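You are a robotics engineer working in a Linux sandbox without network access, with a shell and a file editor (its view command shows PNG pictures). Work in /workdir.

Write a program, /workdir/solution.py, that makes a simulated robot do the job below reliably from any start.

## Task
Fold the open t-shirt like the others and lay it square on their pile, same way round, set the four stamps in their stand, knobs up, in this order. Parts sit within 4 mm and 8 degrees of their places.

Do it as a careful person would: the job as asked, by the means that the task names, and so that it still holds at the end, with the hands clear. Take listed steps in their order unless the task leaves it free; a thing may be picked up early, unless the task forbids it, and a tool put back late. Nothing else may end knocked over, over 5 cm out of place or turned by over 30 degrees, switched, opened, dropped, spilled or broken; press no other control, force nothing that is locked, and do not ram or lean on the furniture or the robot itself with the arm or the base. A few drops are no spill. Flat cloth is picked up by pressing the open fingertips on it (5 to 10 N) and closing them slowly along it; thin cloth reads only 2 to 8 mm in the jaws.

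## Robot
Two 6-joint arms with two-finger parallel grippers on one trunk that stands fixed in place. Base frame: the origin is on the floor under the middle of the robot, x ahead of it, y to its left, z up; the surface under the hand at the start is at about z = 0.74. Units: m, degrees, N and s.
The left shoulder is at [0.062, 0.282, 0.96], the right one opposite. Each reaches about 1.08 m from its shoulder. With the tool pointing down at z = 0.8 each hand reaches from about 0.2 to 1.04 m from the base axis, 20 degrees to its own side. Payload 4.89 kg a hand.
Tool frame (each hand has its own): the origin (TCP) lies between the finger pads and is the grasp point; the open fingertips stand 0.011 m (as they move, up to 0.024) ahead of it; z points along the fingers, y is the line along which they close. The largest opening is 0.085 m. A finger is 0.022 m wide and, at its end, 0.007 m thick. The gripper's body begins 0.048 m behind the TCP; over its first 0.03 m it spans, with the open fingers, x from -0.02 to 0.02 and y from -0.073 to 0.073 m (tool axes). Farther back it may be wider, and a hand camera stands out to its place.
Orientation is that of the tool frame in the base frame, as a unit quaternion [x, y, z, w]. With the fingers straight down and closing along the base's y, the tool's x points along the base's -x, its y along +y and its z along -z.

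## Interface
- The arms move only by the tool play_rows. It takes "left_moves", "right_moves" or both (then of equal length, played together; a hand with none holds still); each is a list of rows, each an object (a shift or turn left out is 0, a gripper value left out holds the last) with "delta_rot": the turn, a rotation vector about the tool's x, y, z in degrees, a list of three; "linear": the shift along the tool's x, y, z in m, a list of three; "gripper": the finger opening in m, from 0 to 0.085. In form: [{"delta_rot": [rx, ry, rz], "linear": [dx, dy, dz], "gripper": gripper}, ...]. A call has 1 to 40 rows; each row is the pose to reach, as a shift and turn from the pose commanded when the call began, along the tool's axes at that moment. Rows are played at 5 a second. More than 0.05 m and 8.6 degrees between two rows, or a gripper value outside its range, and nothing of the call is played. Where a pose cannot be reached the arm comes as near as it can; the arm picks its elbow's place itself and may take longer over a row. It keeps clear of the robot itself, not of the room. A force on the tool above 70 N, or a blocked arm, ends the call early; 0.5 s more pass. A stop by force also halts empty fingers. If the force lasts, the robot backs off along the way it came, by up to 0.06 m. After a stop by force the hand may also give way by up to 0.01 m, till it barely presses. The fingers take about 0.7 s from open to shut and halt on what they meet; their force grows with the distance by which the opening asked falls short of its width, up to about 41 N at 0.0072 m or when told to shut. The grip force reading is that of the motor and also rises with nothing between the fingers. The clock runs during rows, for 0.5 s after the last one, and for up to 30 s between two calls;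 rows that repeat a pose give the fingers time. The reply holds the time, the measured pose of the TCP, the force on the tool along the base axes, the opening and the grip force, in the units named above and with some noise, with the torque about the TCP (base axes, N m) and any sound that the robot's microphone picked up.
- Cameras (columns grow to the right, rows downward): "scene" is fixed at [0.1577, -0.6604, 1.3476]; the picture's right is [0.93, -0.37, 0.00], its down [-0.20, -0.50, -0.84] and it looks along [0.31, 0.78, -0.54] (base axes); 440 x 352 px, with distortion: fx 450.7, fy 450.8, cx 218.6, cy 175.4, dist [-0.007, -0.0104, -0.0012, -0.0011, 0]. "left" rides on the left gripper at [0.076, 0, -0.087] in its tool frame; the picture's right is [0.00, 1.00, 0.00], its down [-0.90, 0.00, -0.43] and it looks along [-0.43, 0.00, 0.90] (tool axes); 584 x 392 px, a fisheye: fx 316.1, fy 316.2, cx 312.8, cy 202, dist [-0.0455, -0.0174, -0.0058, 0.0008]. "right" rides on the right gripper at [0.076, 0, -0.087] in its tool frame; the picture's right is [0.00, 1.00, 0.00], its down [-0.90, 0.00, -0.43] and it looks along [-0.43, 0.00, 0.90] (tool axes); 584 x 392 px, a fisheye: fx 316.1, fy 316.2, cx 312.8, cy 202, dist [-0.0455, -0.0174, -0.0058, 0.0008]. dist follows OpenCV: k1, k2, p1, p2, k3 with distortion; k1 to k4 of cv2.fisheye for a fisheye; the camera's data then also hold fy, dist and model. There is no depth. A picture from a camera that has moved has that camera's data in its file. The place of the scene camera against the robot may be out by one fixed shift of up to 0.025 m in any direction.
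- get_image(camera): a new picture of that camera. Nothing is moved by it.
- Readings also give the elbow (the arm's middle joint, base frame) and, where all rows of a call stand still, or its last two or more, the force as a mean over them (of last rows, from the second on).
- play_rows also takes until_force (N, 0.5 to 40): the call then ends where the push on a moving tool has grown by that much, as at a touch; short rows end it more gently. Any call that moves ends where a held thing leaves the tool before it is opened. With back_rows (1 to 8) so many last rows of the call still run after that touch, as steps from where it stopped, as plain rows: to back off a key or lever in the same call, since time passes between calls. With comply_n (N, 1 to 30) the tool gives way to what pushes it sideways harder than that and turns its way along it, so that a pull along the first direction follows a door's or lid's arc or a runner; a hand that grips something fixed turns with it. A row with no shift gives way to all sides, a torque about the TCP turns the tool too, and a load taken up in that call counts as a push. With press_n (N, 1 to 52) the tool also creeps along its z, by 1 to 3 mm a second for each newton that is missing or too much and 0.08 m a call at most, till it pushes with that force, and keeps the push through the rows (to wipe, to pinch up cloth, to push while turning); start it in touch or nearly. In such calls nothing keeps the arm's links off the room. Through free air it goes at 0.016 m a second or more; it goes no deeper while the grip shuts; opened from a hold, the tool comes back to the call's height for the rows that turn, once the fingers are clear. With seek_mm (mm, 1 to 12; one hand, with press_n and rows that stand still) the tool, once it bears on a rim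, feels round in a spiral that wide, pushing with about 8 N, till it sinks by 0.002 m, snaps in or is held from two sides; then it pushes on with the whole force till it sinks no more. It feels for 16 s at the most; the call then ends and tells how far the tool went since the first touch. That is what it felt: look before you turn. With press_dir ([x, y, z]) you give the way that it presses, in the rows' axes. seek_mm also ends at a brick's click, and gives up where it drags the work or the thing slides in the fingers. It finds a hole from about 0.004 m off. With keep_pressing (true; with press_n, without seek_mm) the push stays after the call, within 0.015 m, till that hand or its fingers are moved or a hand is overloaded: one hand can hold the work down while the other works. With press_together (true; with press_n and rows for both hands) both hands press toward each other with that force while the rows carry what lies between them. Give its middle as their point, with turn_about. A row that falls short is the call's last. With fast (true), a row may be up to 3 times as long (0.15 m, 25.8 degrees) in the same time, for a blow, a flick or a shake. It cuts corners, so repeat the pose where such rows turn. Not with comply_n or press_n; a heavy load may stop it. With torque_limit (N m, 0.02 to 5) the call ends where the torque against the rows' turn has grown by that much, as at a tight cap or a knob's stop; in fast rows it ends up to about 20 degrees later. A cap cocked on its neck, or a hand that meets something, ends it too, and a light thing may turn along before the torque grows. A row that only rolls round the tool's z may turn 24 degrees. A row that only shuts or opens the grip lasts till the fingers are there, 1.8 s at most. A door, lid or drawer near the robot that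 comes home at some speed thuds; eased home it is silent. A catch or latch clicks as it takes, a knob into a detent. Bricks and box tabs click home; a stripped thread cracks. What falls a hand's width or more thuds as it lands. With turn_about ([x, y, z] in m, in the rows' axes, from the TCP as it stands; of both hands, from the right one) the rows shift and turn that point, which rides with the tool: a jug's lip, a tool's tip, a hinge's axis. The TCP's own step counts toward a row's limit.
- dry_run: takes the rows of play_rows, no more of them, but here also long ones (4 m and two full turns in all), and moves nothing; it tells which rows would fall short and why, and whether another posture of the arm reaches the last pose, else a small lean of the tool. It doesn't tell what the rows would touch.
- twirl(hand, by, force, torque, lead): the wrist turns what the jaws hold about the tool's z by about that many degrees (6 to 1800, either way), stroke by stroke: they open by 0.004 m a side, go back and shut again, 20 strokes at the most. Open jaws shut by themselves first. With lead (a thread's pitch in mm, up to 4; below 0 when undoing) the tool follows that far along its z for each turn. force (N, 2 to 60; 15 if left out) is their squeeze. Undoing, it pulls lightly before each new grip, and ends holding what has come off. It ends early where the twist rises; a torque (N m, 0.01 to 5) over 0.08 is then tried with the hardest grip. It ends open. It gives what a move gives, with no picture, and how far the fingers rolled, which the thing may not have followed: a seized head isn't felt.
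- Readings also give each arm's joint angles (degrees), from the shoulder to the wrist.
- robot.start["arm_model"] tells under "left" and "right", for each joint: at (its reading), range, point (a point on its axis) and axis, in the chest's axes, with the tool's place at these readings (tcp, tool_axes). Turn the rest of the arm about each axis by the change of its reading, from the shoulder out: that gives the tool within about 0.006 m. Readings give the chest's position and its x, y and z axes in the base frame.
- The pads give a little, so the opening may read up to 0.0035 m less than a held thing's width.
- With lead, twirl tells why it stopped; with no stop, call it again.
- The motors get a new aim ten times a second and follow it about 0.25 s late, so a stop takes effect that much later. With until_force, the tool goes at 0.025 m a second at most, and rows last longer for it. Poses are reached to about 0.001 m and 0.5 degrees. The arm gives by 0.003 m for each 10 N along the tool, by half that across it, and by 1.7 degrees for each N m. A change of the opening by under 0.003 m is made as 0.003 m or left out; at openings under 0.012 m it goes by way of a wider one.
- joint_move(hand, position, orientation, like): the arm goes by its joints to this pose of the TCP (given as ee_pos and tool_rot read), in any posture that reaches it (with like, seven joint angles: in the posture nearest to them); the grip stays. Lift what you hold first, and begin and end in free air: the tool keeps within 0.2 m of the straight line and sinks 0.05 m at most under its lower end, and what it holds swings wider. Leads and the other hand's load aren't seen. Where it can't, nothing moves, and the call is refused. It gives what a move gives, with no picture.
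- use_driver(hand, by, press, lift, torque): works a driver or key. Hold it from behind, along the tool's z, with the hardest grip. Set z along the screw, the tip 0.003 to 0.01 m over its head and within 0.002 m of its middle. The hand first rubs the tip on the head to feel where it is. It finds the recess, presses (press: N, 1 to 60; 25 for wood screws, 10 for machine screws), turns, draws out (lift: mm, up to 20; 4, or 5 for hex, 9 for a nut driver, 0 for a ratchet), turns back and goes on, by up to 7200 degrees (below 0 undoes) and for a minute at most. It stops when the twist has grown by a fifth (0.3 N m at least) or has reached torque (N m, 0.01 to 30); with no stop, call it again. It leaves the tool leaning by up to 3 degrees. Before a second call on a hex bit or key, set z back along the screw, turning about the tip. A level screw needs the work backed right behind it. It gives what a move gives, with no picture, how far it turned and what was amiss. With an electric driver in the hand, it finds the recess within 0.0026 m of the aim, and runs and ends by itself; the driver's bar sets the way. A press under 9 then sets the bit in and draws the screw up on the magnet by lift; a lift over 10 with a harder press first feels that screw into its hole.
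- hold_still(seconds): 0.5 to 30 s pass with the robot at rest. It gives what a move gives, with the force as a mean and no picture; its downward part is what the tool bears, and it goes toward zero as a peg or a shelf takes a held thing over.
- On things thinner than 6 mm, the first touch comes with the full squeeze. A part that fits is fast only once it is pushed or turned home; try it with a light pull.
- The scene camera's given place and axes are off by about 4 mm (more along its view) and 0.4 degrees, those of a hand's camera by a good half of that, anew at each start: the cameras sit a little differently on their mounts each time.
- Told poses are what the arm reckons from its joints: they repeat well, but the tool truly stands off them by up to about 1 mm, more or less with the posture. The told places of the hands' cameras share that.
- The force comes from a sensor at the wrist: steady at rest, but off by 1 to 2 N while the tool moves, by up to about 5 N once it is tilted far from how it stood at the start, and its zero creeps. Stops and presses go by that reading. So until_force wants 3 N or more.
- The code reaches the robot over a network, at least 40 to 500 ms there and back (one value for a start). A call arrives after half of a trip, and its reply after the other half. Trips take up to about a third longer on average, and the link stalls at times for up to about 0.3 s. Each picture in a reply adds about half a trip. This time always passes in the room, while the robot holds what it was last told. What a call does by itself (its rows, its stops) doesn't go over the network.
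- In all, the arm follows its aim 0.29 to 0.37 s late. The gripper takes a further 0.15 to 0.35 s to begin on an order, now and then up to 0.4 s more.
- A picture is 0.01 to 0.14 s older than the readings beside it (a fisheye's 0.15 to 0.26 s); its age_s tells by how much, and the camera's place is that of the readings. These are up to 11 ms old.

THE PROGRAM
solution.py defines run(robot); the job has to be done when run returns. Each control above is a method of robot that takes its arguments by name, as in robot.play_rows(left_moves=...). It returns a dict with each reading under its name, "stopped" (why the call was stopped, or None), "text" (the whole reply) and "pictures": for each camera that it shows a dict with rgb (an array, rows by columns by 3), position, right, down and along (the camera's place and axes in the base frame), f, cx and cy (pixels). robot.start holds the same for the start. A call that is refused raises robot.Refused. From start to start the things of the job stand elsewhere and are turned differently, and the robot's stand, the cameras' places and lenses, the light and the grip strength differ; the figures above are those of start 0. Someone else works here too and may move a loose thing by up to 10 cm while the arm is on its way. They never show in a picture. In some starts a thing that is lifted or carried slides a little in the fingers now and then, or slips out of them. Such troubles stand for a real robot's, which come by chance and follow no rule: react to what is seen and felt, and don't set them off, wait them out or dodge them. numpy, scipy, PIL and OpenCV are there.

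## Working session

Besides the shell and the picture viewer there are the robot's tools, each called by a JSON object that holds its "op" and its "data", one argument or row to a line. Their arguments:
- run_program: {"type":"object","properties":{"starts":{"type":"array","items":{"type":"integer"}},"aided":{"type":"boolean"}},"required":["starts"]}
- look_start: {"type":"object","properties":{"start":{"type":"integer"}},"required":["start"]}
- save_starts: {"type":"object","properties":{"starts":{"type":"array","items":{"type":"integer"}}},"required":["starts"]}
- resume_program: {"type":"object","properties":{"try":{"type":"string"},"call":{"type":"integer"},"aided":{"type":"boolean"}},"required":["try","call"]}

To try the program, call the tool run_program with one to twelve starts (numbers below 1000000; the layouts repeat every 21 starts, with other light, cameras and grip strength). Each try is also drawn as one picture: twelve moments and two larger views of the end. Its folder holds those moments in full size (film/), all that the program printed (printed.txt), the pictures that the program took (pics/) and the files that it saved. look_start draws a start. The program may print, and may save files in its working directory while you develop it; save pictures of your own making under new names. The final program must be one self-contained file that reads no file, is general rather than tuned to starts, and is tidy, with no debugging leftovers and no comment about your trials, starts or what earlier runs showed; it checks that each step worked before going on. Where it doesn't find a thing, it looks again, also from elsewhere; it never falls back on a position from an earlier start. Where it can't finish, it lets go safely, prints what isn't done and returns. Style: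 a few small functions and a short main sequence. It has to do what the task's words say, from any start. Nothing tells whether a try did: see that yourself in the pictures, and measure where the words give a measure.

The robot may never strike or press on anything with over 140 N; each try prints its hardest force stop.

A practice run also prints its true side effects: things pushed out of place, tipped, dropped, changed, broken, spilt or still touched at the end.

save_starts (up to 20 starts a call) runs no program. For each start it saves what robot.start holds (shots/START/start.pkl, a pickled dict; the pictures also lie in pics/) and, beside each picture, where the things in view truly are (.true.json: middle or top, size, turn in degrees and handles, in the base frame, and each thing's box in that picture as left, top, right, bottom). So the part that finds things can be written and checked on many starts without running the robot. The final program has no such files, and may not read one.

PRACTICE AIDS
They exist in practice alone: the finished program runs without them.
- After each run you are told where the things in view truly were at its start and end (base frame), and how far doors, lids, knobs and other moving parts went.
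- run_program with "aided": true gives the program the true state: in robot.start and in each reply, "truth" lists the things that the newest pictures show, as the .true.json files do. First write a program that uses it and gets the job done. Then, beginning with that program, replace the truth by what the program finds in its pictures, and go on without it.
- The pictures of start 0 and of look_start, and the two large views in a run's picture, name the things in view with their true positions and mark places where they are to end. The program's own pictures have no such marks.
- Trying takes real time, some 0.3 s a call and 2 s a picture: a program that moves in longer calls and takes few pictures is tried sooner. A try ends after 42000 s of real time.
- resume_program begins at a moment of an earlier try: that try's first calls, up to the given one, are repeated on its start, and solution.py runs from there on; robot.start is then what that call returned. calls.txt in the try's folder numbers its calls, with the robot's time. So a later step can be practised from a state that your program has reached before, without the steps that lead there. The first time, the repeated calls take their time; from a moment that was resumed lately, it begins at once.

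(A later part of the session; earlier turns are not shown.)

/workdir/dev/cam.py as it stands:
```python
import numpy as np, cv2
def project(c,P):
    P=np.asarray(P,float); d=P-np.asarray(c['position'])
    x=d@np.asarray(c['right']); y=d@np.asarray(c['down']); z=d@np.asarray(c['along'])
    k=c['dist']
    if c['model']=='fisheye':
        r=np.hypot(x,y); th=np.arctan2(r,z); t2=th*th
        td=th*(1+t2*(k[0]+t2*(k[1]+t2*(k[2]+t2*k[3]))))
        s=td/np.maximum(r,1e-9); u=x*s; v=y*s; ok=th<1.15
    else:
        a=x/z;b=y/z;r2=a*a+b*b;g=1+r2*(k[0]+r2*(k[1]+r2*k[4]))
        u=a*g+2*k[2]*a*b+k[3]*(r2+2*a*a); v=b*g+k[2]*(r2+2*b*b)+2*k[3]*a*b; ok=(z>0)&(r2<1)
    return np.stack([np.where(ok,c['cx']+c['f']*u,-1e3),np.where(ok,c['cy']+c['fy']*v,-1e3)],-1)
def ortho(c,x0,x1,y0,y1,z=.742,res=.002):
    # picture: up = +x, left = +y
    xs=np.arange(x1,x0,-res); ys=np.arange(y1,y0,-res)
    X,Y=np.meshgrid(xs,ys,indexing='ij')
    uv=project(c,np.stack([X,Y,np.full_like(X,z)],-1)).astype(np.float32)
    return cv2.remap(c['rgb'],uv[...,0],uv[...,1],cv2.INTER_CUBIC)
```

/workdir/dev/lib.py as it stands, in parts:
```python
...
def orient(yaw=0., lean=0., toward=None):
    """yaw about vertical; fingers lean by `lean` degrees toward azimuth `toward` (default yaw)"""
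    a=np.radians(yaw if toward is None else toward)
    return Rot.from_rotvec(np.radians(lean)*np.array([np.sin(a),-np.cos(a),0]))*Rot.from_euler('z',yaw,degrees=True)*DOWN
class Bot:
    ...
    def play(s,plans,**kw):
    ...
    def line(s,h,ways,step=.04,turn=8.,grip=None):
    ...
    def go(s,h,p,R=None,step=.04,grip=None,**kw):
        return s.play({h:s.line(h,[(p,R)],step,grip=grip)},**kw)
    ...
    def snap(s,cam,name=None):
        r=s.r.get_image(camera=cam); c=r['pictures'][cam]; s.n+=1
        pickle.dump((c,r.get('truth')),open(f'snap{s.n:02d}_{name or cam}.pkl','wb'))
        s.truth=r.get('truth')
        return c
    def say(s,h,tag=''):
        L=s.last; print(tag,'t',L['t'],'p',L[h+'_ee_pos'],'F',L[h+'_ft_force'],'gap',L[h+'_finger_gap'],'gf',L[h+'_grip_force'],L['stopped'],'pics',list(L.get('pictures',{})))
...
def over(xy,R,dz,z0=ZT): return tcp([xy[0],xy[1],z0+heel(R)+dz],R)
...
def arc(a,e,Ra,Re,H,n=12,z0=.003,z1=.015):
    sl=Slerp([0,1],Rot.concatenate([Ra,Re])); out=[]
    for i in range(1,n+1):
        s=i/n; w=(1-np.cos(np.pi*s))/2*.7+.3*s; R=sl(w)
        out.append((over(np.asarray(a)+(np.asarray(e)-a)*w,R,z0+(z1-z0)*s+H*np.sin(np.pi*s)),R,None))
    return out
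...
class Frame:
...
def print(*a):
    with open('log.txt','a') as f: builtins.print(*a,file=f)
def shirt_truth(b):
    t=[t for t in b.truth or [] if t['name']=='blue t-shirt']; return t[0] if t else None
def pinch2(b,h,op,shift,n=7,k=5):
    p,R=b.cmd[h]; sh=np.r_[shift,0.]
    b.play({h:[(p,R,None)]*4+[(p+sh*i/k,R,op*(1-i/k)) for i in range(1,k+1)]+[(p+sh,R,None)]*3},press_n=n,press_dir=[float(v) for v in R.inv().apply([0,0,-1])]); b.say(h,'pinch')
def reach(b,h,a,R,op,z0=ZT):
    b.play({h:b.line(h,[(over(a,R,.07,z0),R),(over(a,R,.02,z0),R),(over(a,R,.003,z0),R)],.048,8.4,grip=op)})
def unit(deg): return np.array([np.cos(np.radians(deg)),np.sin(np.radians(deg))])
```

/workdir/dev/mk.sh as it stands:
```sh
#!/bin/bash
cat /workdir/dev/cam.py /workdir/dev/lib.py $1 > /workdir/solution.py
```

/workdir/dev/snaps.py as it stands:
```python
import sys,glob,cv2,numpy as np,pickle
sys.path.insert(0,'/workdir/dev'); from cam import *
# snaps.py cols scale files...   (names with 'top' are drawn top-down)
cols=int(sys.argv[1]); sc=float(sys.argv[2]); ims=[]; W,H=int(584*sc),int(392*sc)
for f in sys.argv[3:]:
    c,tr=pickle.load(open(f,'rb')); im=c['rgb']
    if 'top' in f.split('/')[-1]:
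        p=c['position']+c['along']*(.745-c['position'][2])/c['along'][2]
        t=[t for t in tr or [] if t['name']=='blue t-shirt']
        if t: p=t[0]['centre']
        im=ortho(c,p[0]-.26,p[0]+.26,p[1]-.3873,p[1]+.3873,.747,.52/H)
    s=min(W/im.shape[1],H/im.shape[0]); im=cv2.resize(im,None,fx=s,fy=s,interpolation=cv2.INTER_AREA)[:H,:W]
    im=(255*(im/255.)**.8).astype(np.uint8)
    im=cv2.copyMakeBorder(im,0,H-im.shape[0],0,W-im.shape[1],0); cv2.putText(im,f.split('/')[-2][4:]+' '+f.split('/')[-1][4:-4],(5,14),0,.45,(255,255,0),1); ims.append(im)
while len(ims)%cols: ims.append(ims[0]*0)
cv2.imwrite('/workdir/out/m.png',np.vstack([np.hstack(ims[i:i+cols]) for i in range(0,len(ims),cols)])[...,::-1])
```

{"op": "run_program", "data": {
  "starts": [3,9,14,17,19,24],
  "aided": true
}}

```text
start 3: the program ran to its end; ended at 33 s after 17 calls; force stops 0; side effects: none; picture: runs/006_start3/film.png
truly, at the start (base frame, m): blue t-shirt middle [0.744, 0.25, 0.742], its own corners (two of the hem, then the upper outer ends) [[0.966, 0.428, 0.742], [0.984, 0.096, 0.742], [0.642, -0.008, 0.743], [0.616, 0.496, 0.743]], the middle of its top edge [0.541, 0.239, 0.742], 100% lying open; round stamp middle [0.789, 0.005, 0.763], turned -69.0 degrees; round stamp middle [0.901, -0.16, 0.763], turned -62.0 degrees; round stamp middle [0.863, 0.042, 0.763], turned -89.0 degrees; round stamp middle [0.83, -0.077, 0.763], turned 30.0 degrees; stamp stand middle [0.685, -0.15, 0.749], turned 90.0 degrees; napkin middle [0.37, 0.26, 0.741], its own corners [[0.206, 0.127, 0.741], [0.502, 0.097, 0.742], [0.528, 0.392, 0.741], [0.242, 0.422, 0.741]], 99% lying open; hexagonal resist block middle [0.5, 0.545, 0.758], turned -73.0 degrees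; blue indigo pot middle [0.425, 0.545, 0.766], turned -90.0 degrees; kit case middle [0.395, -0.11, 0.757], turned -90.0 degrees; triangular resist block middle [0.356, 0.547, 0.758], turned -73.0 degrees
truly, at the end (base frame, m): blue t-shirt middle [0.742, 0.253, 0.749], its own corners (two of the hem, then the upper outer ends) [[0.917, 0.41, 0.743], [0.927, 0.122, 0.752], [0.638, 0.248, 0.75], [0.632, 0.247, 0.771]], the middle of its top edge [0.543, 0.238, 0.742], 51% lying open; round stamp middle [0.789, 0.005, 0.763], turned -69.0 degrees; round stamp middle [0.901, -0.16, 0.763], turned -62.0 degrees; round stamp middle [0.863, 0.042, 0.763], turned -89.0 degrees; round stamp middle [0.83, -0.077, 0.763], turned 30.0 degrees; kit case middle [0.395, -0.11, 0.757], turned -90.0 degrees; stamp stand middle [0.685, -0.15, 0.749], turned 90.0 degrees

start 9: the program ran to its end; ended at 29 s after 17 calls; force stops 0; side effects: none; picture: runs/006_start9/film.png
truly, at the start (base frame, m): blue t-shirt middle [0.744, 0.25, 0.742], its own corners (two of the hem, then the upper outer ends) [[0.966, 0.428, 0.742], [0.984, 0.096, 0.742], [0.642, -0.008, 0.743], [0.616, 0.496, 0.743]], the middle of its top edge [0.541, 0.239, 0.742], 100% lying open; round stamp middle [0.874, 0.031, 0.763], turned -140.0 degrees; round stamp middle [0.849, -0.147, 0.763], turned 6.0 degrees; round stamp middle [0.84, -0.058, 0.763], turned 106.0 degrees; round stamp middle [0.955, -0.162, 0.763], turned -105.0 degrees; kit case middle [0.395, -0.11, 0.757], turned -90.0 degrees; stamp stand middle [0.685, -0.15, 0.749], turned 90.0 degrees; hexagonal resist block middle [0.5, 0.545, 0.758], turned -73.0 degrees; blue indigo pot middle [0.425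, 0.545, 0.766], turned -90.0 degrees; folded blue t-shirt middle [0.776, 0.655, 0.771], turned 98.0 degrees
truly, at the end (base frame, m): blue t-shirt middle [0.743, 0.249, 0.748], its own corners (two of the hem, then the upper outer ends) [[0.923, 0.395, 0.742], [0.931, 0.104, 0.743], [0.645, 0.249, 0.75], [0.644, 0.168, 0.766]], the middle of its top edge [0.543, 0.24, 0.742], 53% lying open; round stamp middle [0.874, 0.031, 0.763], turned -140.0 degrees; round stamp middle [0.849, -0.147, 0.763], turned 6.0 degrees; round stamp middle [0.84, -0.058, 0.763], turned 106.0 degrees; round stamp middle [0.955, -0.162, 0.763], turned -105.0 degrees; kit case middle [0.395, -0.11, 0.757], turned -90.0 degrees; stamp stand middle [0.685, -0.15, 0.749], turned 90.0 degrees

start 14: the program ran to its end; ended at 35 s after 17 calls; force stops 0; side effects: none; picture: runs/006_start14/film.png
truly, at the start (base frame, m): blue t-shirt middle [0.744, 0.25, 0.742], its own corners (two of the hem, then the upper outer ends) [[0.966, 0.428, 0.742], [0.984, 0.096, 0.742], [0.642, -0.008, 0.743], [0.616, 0.496, 0.743]], the middle of its top edge [0.541, 0.239, 0.742], 100% lying open; round stamp middle [0.831, 0.015, 0.763], turned 92.0 degrees; round stamp middle [0.949, -0.202, 0.763], turned -81.0 degrees; round stamp middle [0.773, -0.263, 0.763], turned 153.0 degrees; round stamp middle [0.817, -0.178, 0.763], turned -119.0 degrees; kit case middle [0.395, -0.11, 0.757], turned -90.0 degrees; napkin middle [0.37, 0.26, 0.741], its own corners [[0.206, 0.127, 0.741], [0.502, 0.097, 0.742], [0.528, 0.392, 0.741], [0.242, 0.422, 0.741]], 99% lying open; stamp stand middle [0.685, -0.15, 0.749], turned 90.0 degrees
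truly, at the end (base frame, m): blue t-shirt middle [0.742, 0.253, 0.748], its own corners (two of the hem, then the upper outer ends) [[0.968, 0.327, 0.748], [0.969, 0.201, 0.747], [0.633, 0.258, 0.758], [0.642, 0.187, 0.763]], the middle of its top edge [0.541, 0.237, 0.742], 51% lying open; round stamp middle [0.831, 0.015, 0.763], turned 92.0 degrees; round stamp middle [0.949, -0.202, 0.763], turned -81.0 degrees; round stamp middle [0.773, -0.263, 0.763], turned 153.0 degrees; round stamp middle [0.817, -0.178, 0.763], turned -119.0 degrees; kit case middle [0.395, -0.11, 0.757], turned -90.0 degrees; stamp stand middle [0.685, -0.15, 0.749], turned 90.0 degrees

start 17: the program ran to its end; ended at 34 s after 17 calls; force stops 0; side effects: none; picture: runs/006_start17/film.png
truly, at the start (base frame, m): blue t-shirt middle [0.744, 0.25, 0.742], its own corners (two of the hem, then the upper outer ends) [[0.966, 0.428, 0.742], [0.984, 0.096, 0.742], [0.642, -0.008, 0.743], [0.616, 0.496, 0.743]], the middle of its top edge [0.541, 0.239, 0.742], 100% lying open; round stamp middle [0.871, -0.106, 0.763], turned 81.0 degrees; round stamp middle [0.946, -0.071, 0.763], turned -66.0 degrees; round stamp middle [0.923, -0.187, 0.763], turned -144.0 degrees; round stamp middle [0.842, -0.003, 0.763], turned 104.0 degrees; kit case middle [0.395, -0.11, 0.757], turned -90.0 degrees; stamp stand middle [0.685, -0.15, 0.749], turned 90.0 degrees; hexagonal resist block middle [0.5, 0.545, 0.758], turned -73.0 degrees; blue indigo pot middle [0.425, 0.545, 0.766], turned -90.0 degrees; napkin middle [0.37, 0.26, 0.741], its own corners [[0.206, 0.127, 0.741], [0.502, 0.097, 0.742], [0.528, 0.392, 0.741], [0.242, 0.422, 0.741]], 99% lying open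; folded blue t-shirt middle [0.776, 0.65, 0.771], turned 77.0 degrees; folded blue t-shirt middle [0.778, 0.648, 0.75], turned 74.0 degrees; square resist block middle [0.462, 0.625, 0.758], turned -73.0 degrees; triangular resist block middle [0.356, 0.547, 0.758], turned -73.0 degrees
truly, at the end (base frame, m): blue t-shirt middle [0.744, 0.252, 0.748], its own corners (two of the hem, then the upper outer ends) [[0.971, 0.333, 0.748], [0.932, 0.109, 0.742], [0.639, 0.264, 0.749], [0.659, 0.231, 0.764]], the middle of its top edge [0.542, 0.239, 0.742], 55% lying open; round stamp middle [0.871, -0.106, 0.763], turned 81.0 degrees; round stamp middle [0.946, -0.071, 0.763], turned -66.0 degrees; round stamp middle [0.923, -0.187, 0.763], turned -144.0 degrees; round stamp middle [0.842, -0.003, 0.763], turned 104.0 degrees; kit case middle [0.395, -0.11, 0.757], turned -90.0 degrees; stamp stand middle [0.685, -0.15, 0.749], turned 90.0 degrees

start 19: the program ran to its end; ended at 34 s after 17 calls; force stops 0; side effects: none; picture: runs/006_start19/film.png
truly, at the start (base frame, m): blue t-shirt middle [0.744, 0.25, 0.742], its own corners (two of the hem, then the upper outer ends) [[0.966, 0.428, 0.742], [0.984, 0.096, 0.742], [0.642, -0.008, 0.743], [0.616, 0.496, 0.743]], the middle of its top edge [0.541, 0.239, 0.742], 100% lying open; round stamp middle [0.796, 0.05, 0.763], turned -78.0 degrees; round stamp middle [0.791, -0.028, 0.763], turned -12.0 degrees; round stamp middle [0.933, -0.142, 0.763], turned -70.0 degrees; round stamp middle [0.774, -0.209, 0.763], turned -104.0 degrees; stamp stand middle [0.685, -0.15, 0.749], turned 90.0 degrees; kit case middle [0.395, -0.11, 0.757], turned -90.0 degrees; napkin middle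 [0.37, 0.26, 0.741], its own corners [[0.206, 0.127, 0.741], [0.502, 0.097, 0.742], [0.528, 0.392, 0.741], [0.242, 0.422, 0.741]], 99% lying open; hexagonal resist block middle [0.5, 0.545, 0.758], turned -73.0 degrees; blue indigo pot middle [0.425, 0.545, 0.766], turned -90.0 degrees
truly, at the end (base frame, m): blue t-shirt middle [0.751, 0.249, 0.746], its own corners (two of the hem, then the upper outer ends) [[0.92, 0.419, 0.742], [0.942, 0.102, 0.744], [0.714, 0.055, 0.742], [0.69, 0.442, 0.742]], the middle of its top edge [0.545, 0.237, 0.742], 77% lying open; round stamp middle [0.796, 0.05, 0.763], turned -78.0 degrees; round stamp middle [0.791, -0.028, 0.763], turned -12.0 degrees; round stamp middle [0.933, -0.142, 0.763], turned -70.0 degrees; round stamp middle [0.774, -0.209, 0.763], turned -104.0 degrees; kit case middle [0.395, -0.11, 0.757], turned -90.0 degrees; stamp stand middle [0.685, -0.15, 0.749], turned 90.0 degrees

start 24: the program ran to its end; ended at 26 s after 17 calls; force stops 0; side effects: none; picture: runs/006_start24/film.png
truly, at the start (base frame, m): blue t-shirt middle [0.744, 0.25, 0.742], its own corners (two of the hem, then the upper outer ends) [[0.966, 0.428, 0.742], [0.984, 0.096, 0.742], [0.642, -0.008, 0.743], [0.616, 0.496, 0.743]], the middle of its top edge [0.541, 0.239, 0.742], 100% lying open; round stamp middle [0.789, 0.005, 0.763], turned -69.0 degrees; round stamp middle [0.901, -0.16, 0.763], turned -62.0 degrees; round stamp middle [0.863, 0.042, 0.763], turned -89.0 degrees; round stamp middle [0.83, -0.077, 0.763], turned 30.0 degrees; kit case middle [0.395, -0.11, 0.757], turned -90.0 degrees; stamp stand middle [0.685, -0.15, 0.749], turned 90.0 degrees; napkin middle [0.37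, 0.26, 0.741], its own corners [[0.206, 0.127, 0.741], [0.502, 0.097, 0.742], [0.528, 0.392, 0.741], [0.242, 0.422, 0.741]], 99% lying open; hexagonal resist block middle [0.5, 0.545, 0.758], turned -73.0 degrees; blue indigo pot middle [0.425, 0.545, 0.766], turned -90.0 degrees
truly, at the end (base frame, m): blue t-shirt middle [0.741, 0.249, 0.749], its own corners (two of the hem, then the upper outer ends) [[0.922, 0.401, 0.743], [0.928, 0.101, 0.743], [0.655, 0.191, 0.756], [0.636, 0.29, 0.761]], the middle of its top edge [0.544, 0.237, 0.742], 55% lying open; round stamp middle [0.789, 0.005, 0.763], turned -69.0 degrees; round stamp middle [0.901, -0.16, 0.763], turned -62.0 degrees; round stamp middle [0.863, 0.042, 0.763], turned -89.0 degrees; round stamp middle [0.83, -0.077, 0.763], turned 30.0 degrees; kit case middle [0.395, -0.11, 0.757], turned -90.0 degrees; stamp stand middle [0.685, -0.15, 0.749], turned 90.0 degrees
```

```bash
cd /workdir; for d in runs/006*; do echo $d; ls -la --time-style=full-iso $d/*.pkl | awk '{print $7}' | sed -n '1p;$p' | cut -c1-8| tr '\n' ' '; sed -e "s/'name.*'top_z'//" $d/log.txt | cut -c1-200; done; python3 dev/snaps.py 4 .75 $(for s in 3 9 14 17 19 24; do ls runs/006_start$s/snap0{1,2,3,6}*; done)
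```

```text
runs/006_start14
22:10:44 22:15:24 /workdir/runs/006_start14
c
pinch t 8.3 p [0.6771, 0.0066, 0.7687] F [-1.6, -0.6, 5.9] gap 0.0032 gf 32.1 None pics []
 t 12.0 p [0.6534, 0.3002, 0.7992] F [0.6, -1.7, 0.2] gap 0.0027 gf 31.9 None pics []
{: 0.769, 'own_corners': [[0.963, 0.422, 0.742], [0.971, 0.2, 0.747], [0.629, 0.265, 0.761], [0.616, 0.491, 0.743]], 'lies_open': 0.76, 'neck': [0.542, 0.234, 0.742]}
pinch t 25.2 p [0.6504, 0.485, 0.7684] F [-2.3, 0.8, 8.7] gap 0.0024 gf 32.1 None pics []
 t 28.9 p [0.6599, 0.1908, 0.801] F [-0.7, 0.5, 0.5] gap 0.0024 gf 32.0 None pics []
{: 0.767, 'own_corners': [[0.968, 0.327, 0.748], [0.969, 0.201, 0.747], [0.633, 0.258, 0.758], [0.642, 0.187, 0.763]], 'lies_open': 0.51, 'neck': [0.541, 0.237, 0.742]}
runs/006_start17
22:10:56 22:16:15 /workdir/runs/006_start17
d
pinch t 9.5 p [0.6589, 0.0311, 0.7668] F [0.3, -0.7, 6.6] gap 0.0023 gf 4.7 None pics []
 t 13.3 p [0.6447, 0.2793, 0.7986] F [0.0, -0.6, 0.3] gap 0.0021 gf 5.2 None pics []
{: 0.779, 'own_corners': [[0.967, 0.427, 0.742], [0.932, 0.109, 0.742], [0.642, 0.268, 0.754], [0.616, 0.496, 0.743]], 'lies_open': 0.8, 'neck': [0.542, 0.239, 0.742]}
pinch t 24.9 p [0.636, 0.4584, 0.7667] F [0.3, 0.6, 6.7] gap 0.0028 gf 3.5 None pics []
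 t 28.9 p [0.6478, 0.2104, 0.796] F [0.2, 0.4, 0.2] gap 0.0016 gf 26.6 None pics []
{: 0.788, 'own_corners': [[0.971, 0.333, 0.748], [0.932, 0.109, 0.742], [0.639, 0.264, 0.749], [0.659, 0.231, 0.764]], 'lies_open': 0.55, 'neck': [0.542, 0.239, 0.742]}
runs/006_start19
22:10:52 22:17:30 /workdir/runs/006_start19
e
pinch t 8.0 p [0.7725, 0.1219, 0.766] F [-0.4, -2.4, 7.1] gap 0.0035 gf 23.3 None pics []
 t 12.1 p [0.7676, 0.2014, 0.7809] F [0.5, -0.9, 0.3] gap 0.0035 gf 22.8 None pics []
{: 0.771, 'own_corners': [[0.965, 0.425, 0.742], [0.941, 0.1, 0.743], [0.714, 0.055, 0.742], [0.618, 0.492, 0.743]], 'lies_open': 0.91, 'neck': [0.544, 0.235, 0.742]}
pinch t 23.9 p [0.7576, 0.3807, 0.7666] F [0.3, 1.0, 7.3] gap 0.0039 gf 22.3 None pics []
 t 28.0 p [0.7618, 0.3015, 0.7824] F [0.1, 0.1, 0.5] gap 0.0039 gf 22.7 None pics []
{: 0.772, 'own_corners': [[0.92, 0.419, 0.742], [0.942, 0.102, 0.744], [0.714, 0.055, 0.742], [0.69, 0.442, 0.742]], 'lies_open': 0.77, 'neck': [0.545, 0.237, 0.742]}
runs/006_start24
22:10:32 22:14:40 /workdir/runs/006_start24
f
pinch t 7.3 p [0.695, 0.0659, 0.7668] F [0.6, -1.5, 5.7] gap 0.0032 gf 13.1 None pics []
 t 10.5 p [0.6845, 0.2495, 0.7868] F [0.6, -0.2, 0.3] gap 0.0032 gf 12.9 None pics []
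{: 0.773, 'own_corners': [[0.964, 0.425, 0.742], [0.927, 0.1, 0.742], [0.658, 0.19, 0.757], [0.615, 0.491, 0.742]], 'lies_open': 0.8, 'neck': [0.543, 0.233, 0.742]}
pinch t 19.4 p [0.6751, 0.4291, 0.7668] F [0.5, 2.0, 7.1] gap 0.0032 gf 10.7 None pics []
 t 22.5 p [0.6843, 0.2439, 0.7881] F [-0.4, 0.1, 0.4] gap 0.0032 gf 10.3 None pics []
{: 0.786, 'own_corners': [[0.922, 0.401, 0.743], [0.928, 0.101, 0.743], [0.655, 0.191, 0.756], [0.636, 0.29, 0.761]], 'lies_open': 0.55, 'neck': [0.544, 0.237, 0.742]}
runs/006_start3
22:10:38 22:16:16 /workdir/runs/006_start3
a
pinch t 8.0 p [0.6562, 0.0448, 0.7669] F [0.6, -0.9, 8.1] gap 0.004 gf 12.8 None pics []
 t 12.4 p [0.6524, 0.2693, 0.7772] F [0.4, -0.7, 1.4] gap 0.0036 gf 11.8 None pics []
{: 0.777, 'own_corners': [[0.967, 0.423, 0.742], [0.927, 0.121, 0.751], [0.625, 0.268, 0.773], [0.615, 0.495, 0.742]], 'lies_open': 0.77, 'neck': [0.542, 0.238, 0.742]}
pinch t 24.4 p [0.6332, 0.4446, 0.7671] F [0.5, 0.4, 5.9] gap 0.0036 gf 12.3 None pics []
 t 28.0 p [0.6543, 0.2217, 0.7771] F [0.0, 0.4, 1.4] gap 0.0036 gf 12.6 None pics []
{: 0.777, 'own_corners': [[0.917, 0.41, 0.743], [0.927, 0.122, 0.752], [0.638, 0.248, 0.75], [0.632, 0.247, 0.771]], 'lies_open': 0.51, 'neck': [0.543, 0.238, 0.742]}
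runs/006_start9
22:10:40 22:15:22 /workdir/runs/006_start9
b
pinch t 8.3 p [0.662, 0.0356, 0.7671] F [0.3, -1.2, 7.7] gap 0.0044 gf 9.5 None pics []
 t 11.6 p [0.6541, 0.2856, 0.8005] F [0.5, -0.3, -0.6] gap 0.004 gf 8.6 None pics []
{: 0.78, 'own_corners': [[0.966, 0.427, 0.742], [0.93, 0.102, 0.743], [0.639, 0.261, 0.772], [0.615, 0.494, 0.742]], 'lies_open': 0.8, 'neck': [0.543, 0.237, 0.742]}
pinch t 21.9 p [0.638, 0.4554, 0.767] F [0.2, 1.8, 6.7] gap 0.0044 gf 7.7 None pics []
 t 25.3 p [0.6581, 0.2055, 0.8002] F [-0.7, 0.0, -0.3] gap 0.0044 gf 6.9 None pics []
{: 0.769, 'own_corners': [[0.923, 0.395, 0.742], [0.931, 0.104, 0.743], [0.645, 0.249, 0.75], [0.644, 0.168, 0.766]], 'lies_open': 0.53, 'neck': [0.543, 0.24, 0.742]}
```

View /workdir/out/m.png

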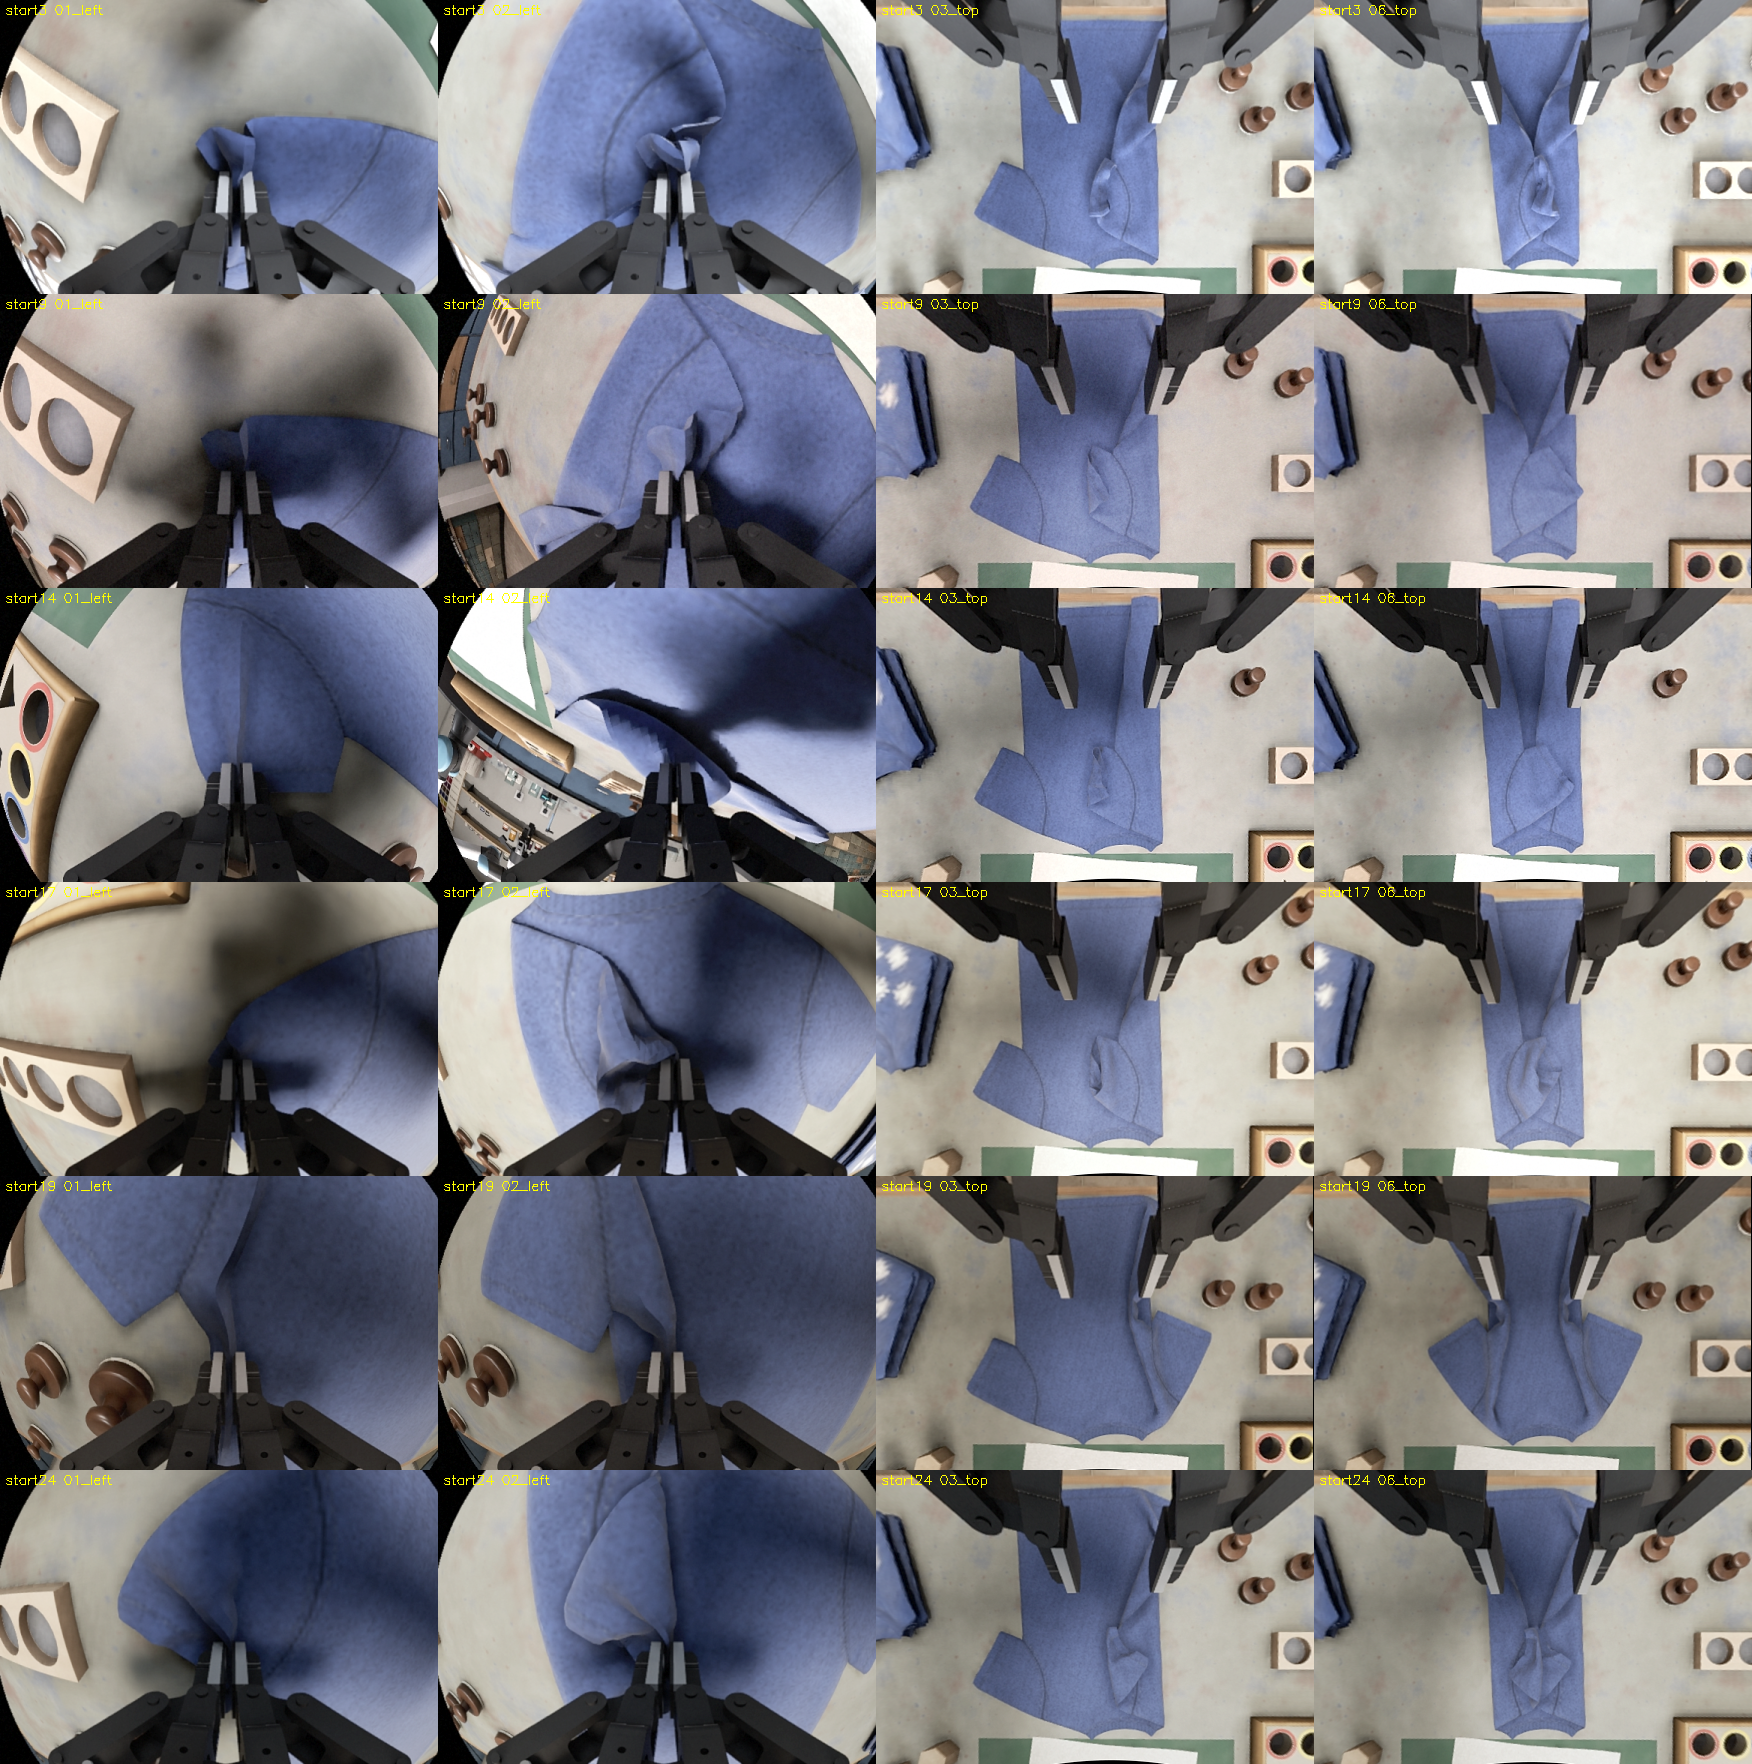

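```bash
cd /workdir; python3 dev/snaps.py 2 1.4 runs/006_start14/snap0{3,6,4,5}*
```

```text
(no output)
```

View /workdir/out/m.png

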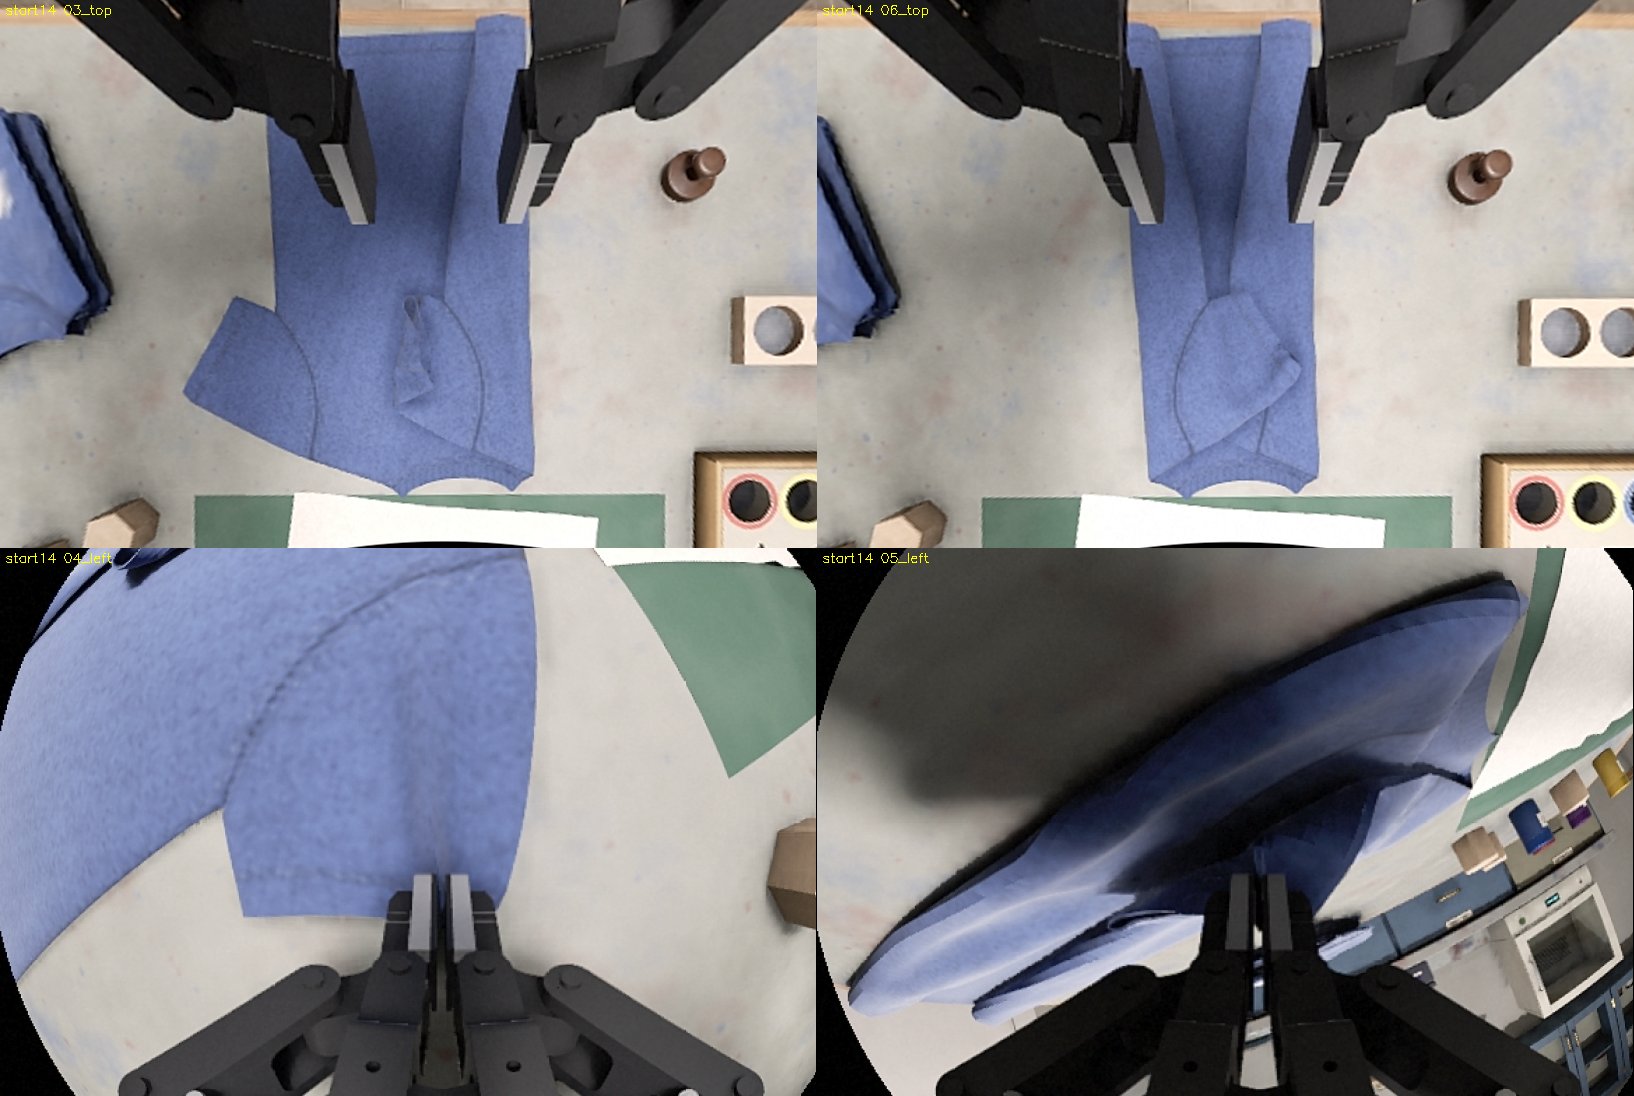

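```bash
cd /workdir; cat >> dev/lib.py <<'E'
def ext(g): return .024-(.057-np.sqrt(.057**2-(g/2-.007)**2))
def plane(c,S,z,u0=-.08,u1=.52,w=.32,res=.002):
    us=np.arange(u0,u1,res); vs=np.arange(-w,w,res); Uu,Vv=np.meshgrid(us,vs,indexing='ij')
    P=S.H+Uu[...,None]*S.U+Vv[...,None]*S.V
    uv=project(c,np.dstack([P,np.full_like(Uu,z)])).astype(np.float32)
    return cv2.remap(cv2.GaussianBlur(c['rgb'],(3,3),0),uv[...,0],uv[...,1],cv2.INTER_LINEAR).astype(np.float32),Uu,Vv
def blue(im):
    s=im.sum(-1); m=((im[...,2]-im[...,:2].max(-1))/(s+20)>.06)&(im[...,2]>55)
    return cv2.morphologyEx(m.astype(np.uint8),cv2.MORPH_OPEN,np.ones((3,3)))
def strip(c,S,z=.748):
    im,Uu,Vv=plane(c,S,z); m=blue(im); n,lab,st,cen=cv2.connectedComponentsWithStats(m)
    k=1+np.argmax(st[1:,4]*(abs(cen[1:,0]-160)<60)); m=lab==k
    u,v=Uu[m],Vv[m]; lo,hi=u.min(),u.max(); mid=(np.percentile(v,1)+np.percentile(v,99))/2
    print('  strip u',round(lo,3),round(hi,3),'centre ends',u[abs(v-mid)<.01].min().round(3),u[abs(v-mid)<.01].max().round(3),'edges',[(round(float(x),2),float(v[abs(u-x)<.004].min().round(3)),float(v[abs(u-x)<.004].max().round(3))) for x in np.linspace(lo+.03,hi-.04,5)])
    return u,v,mid
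def near(a,ref=0): return (a-ref+90)%180-90+ref
def wrap(a): return (a+180)%360-180
E
cat > dev/e4.py <<'E'
VAR={3:dict(back=.025,du=.008,z1=.035,l1=45,hop=.03,fold='H',pick=('both',0,.05)),
     9:dict(back=.02,du=.008,z1=.055,l1=55,hop=.05,fold='H',pick=('edge',30,.06)),
     14:dict(back=0,ret=.025,du=.008,z1=.04,l1=45,hop=.03,fold='H',pick=('edge',15,.07)),
     17:dict(back=.02,du=.015,z1=.045,l1=50,H=.11,hop=.04,fold='H',pick=('edge',30,.045)),
     19:dict(back=.012,du=.012,z1=.045,l1=50,hop=.03,fold='C',pick=('ridge',20,.05)),
     24:dict(back=.02,du=.012,z1=.045,l1=50,cc=.05,hop=.03,fold='C',pick=('edge',45,.06)),
     30:dict(back=.02,du=.012,z1=.045,l1=50,l0=35,hop=.03,fold='H',pick=('both',0,.07)),
     35:dict(back=.015,du=.008,z1=.07,l1=60,H=.07,hop=.06,fold='H',pick=('edge',0,.06))}
def run(robot):
    b=Bot(robot); V=VAR[int(os.getcwd().split('start')[-1])]; print(V)
    S=Frame([.975,.262],183); F=.092; h='left'
    def look(xy=(.74,.25),z=1.06,name='top',g=.085):
        p=np.array([*xy,z]); R=orient(0,-15)
        b.play({h:b.line(h,[(b.cmd[h][0]+[0,0,.04],None),(p,R)],.048,8.4,grip=g)+[(p,R,None)]})
        c=b.snap('left',name); print(shirt_truth(b)); return c
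    def release(g=.04):
        p,R=b.cmd[h]; b.play({h:[(p+[0,0,.001*i],R,g) for i in range(1,4)]})
    b.play({'right':b.line('right',[([.5,-.4,1.0],None)])})
    look((.76,.6),1.0,'pile'); pile=max([t for t in b.truth if 'folded' in t['name']],key=lambda t:t['centre'][2]); print(pile)
    for s in (1,-1):
        inward=S.a-90*s
        T=np.array([.3374,.259]); c=np.array([-.867,-.498]); n=np.array([.498,-.867])
        def P(q): return S(q[0],s*q[1])
        def az(d): w=P(d)-S.H; return np.degrees(np.arctan2(w[1],w[0]))
        op=.03; q=T+V.get('cc',.03)*c+.014*n; yaw=wrap(az(n)+180)
        a=P(q); ev=2*F-q[1]+.01+V['back']; e=P([q[0]+V['du'],ev])
        Ra=orient(yaw,V.get('l0',25),az(n)); Re=orient(yaw,V['l1'],inward+180)
        reach(b,h,a,Ra,op); sh=unit(az(c))*.003
        pinch2(b,h,op,sh)
        rows=arc(a+sh,e,Ra,Re,V.get('H',.085),z1=V['z1'])
        if 'ret' in V: rows+=[rows[-1]]+[(over(P([q[0]+V['du'],ev+V['ret']*k]),Re,V['z1']),Re,None) for k in (.5,1)]
        b.play({h:rows}); release()
    u,v,mid=strip(look(),S)
    # half fold
    cu=u[abs(v-mid)<.01]; op=V['hop']
    if V['fold']=='H':
        mid0=(v[u<.06].min()+v[u<.06].max())/2
        a=S(cu.min()+.008,mid0); e=S(.415,mid); Ra=orient(3,10); Re=orient(3,50)
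    else:
        a=S(cu.max()-.014,mid); e=S(.02,mid); Ra=orient(3,28); Re=orient(3,5)
    reach(b,h,a,Ra,op); pinch2(b,h,op,unit(90)*.003); b.snap(h)
    b.play({h:arc(a,e,Ra,Re,.14,n=16,z1=.05)}); b.say(h); release()
    u,v,mid=strip(look(),S,.755)
    cu=u[abs(v-mid)<.02]; out=S.a+180 if V['fold']=='H' else S.a; edge=S(cu.min() if V['fold']=='H' else cu.max(),mid)
    kind,phi,op=V['pick']; o=unit(out); flip=V['fold']=='H'
    pa=pile['yaw']-90    # toward the pile's fold end
    turn=(pa-(out+180*0 if not flip else out+180)+180)%360-180
    if kind=='ridge': yaw=-100+3 if False else 3
    else: yaw=93
    if abs(yaw+turn)>150: turn-=np.sign(turn)*360 if abs(yaw+turn-np.sign(turn)*360)<abs(yaw+turn) else 0
    R=orient(yaw,phi,out+180)
    if kind=='both':
        a=edge-o*(op/2+.012); reach(b,h,a,R,op,ZT+.012); pinch2(b,h,op,-o*.004,n=8,k=6)
    elif kind=='ridge':
        a=edge-o*.018; reach(b,h,a,R,op,ZT+.012); pinch2(b,h,op,unit(90)*.003,n=8,k=6)
    else:
        y=R.apply([0,1,0]); y*=np.sign(y[:2]@o); z=R.apply([0,0,1])
        def at(tip,g): return np.r_[tip,.7408+.007*np.sin(np.radians(phi))]-ext(g)*z-g/2*y
        p=at(edge+o*.003,op)
        b.play({h:b.line(h,[(p+[0,0,.08],R),(p+[0,0,.03],R),(p+[0,0,.01],R),(p,R)],.048,8.4,grip=op)}); b.say(h,'down'); b.snap(h)
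        b.play({h:[(at(edge+o*(.003-.015*k),op*(1-k)),R,op*(1-k)) for k in np.arange(1,11)/10]+[(at(edge-o*.012,0),R,None)]*2}); b.say(h,'shut')
    b.snap(h); p=b.cmd[h][0]; Rv=orient(yaw,0)
    top=np.r_[p[:2]-o*.16,1.05]
    b.play({h:b.line(h,[(p+np.r_[-o*.01,.06],R),(p+np.r_[-o*.07,.16],Rv),(top,Rv)],.035)}); b.say(h,'up'); b.snap('scene')
    d=unit(pa); C=np.array(pile['centre'][:2]); hang=np.r_[C-d*.135,1.05]
    ws=[(top+(hang-top)*k,orient(yaw+turn*k)) for k in np.arange(1,5)/4]
    b.play({h:b.line(h,ws,.04,8.4)}); b.say(h,'hang'); Rp=ws[-1][1]
    pr=np.array([.66,.2,.86]); b.go('right',pr,orient(80,45),step=.048); b.snap('right','hang'); b.snap(h)
    ws=[(np.r_[C+d*x,z],Rp) for x,z in ((-.135,1.0),(-.08,.975),(0,.92),(.06,.865),(.105,.83))]
    b.play({h:b.line(h,ws,.025)}); b.say(h,'laid'); b.snap('right','laid'); release(.05)
    b.play({h:b.line(h,[(b.cmd[h][0]+np.r_[d*.01,.05],None)])})
    look(C+[-.0,0],1.02,'top'); b.snap('right','end')
E
dev/mk.sh dev/e4.py
```

```text
(no output)
```

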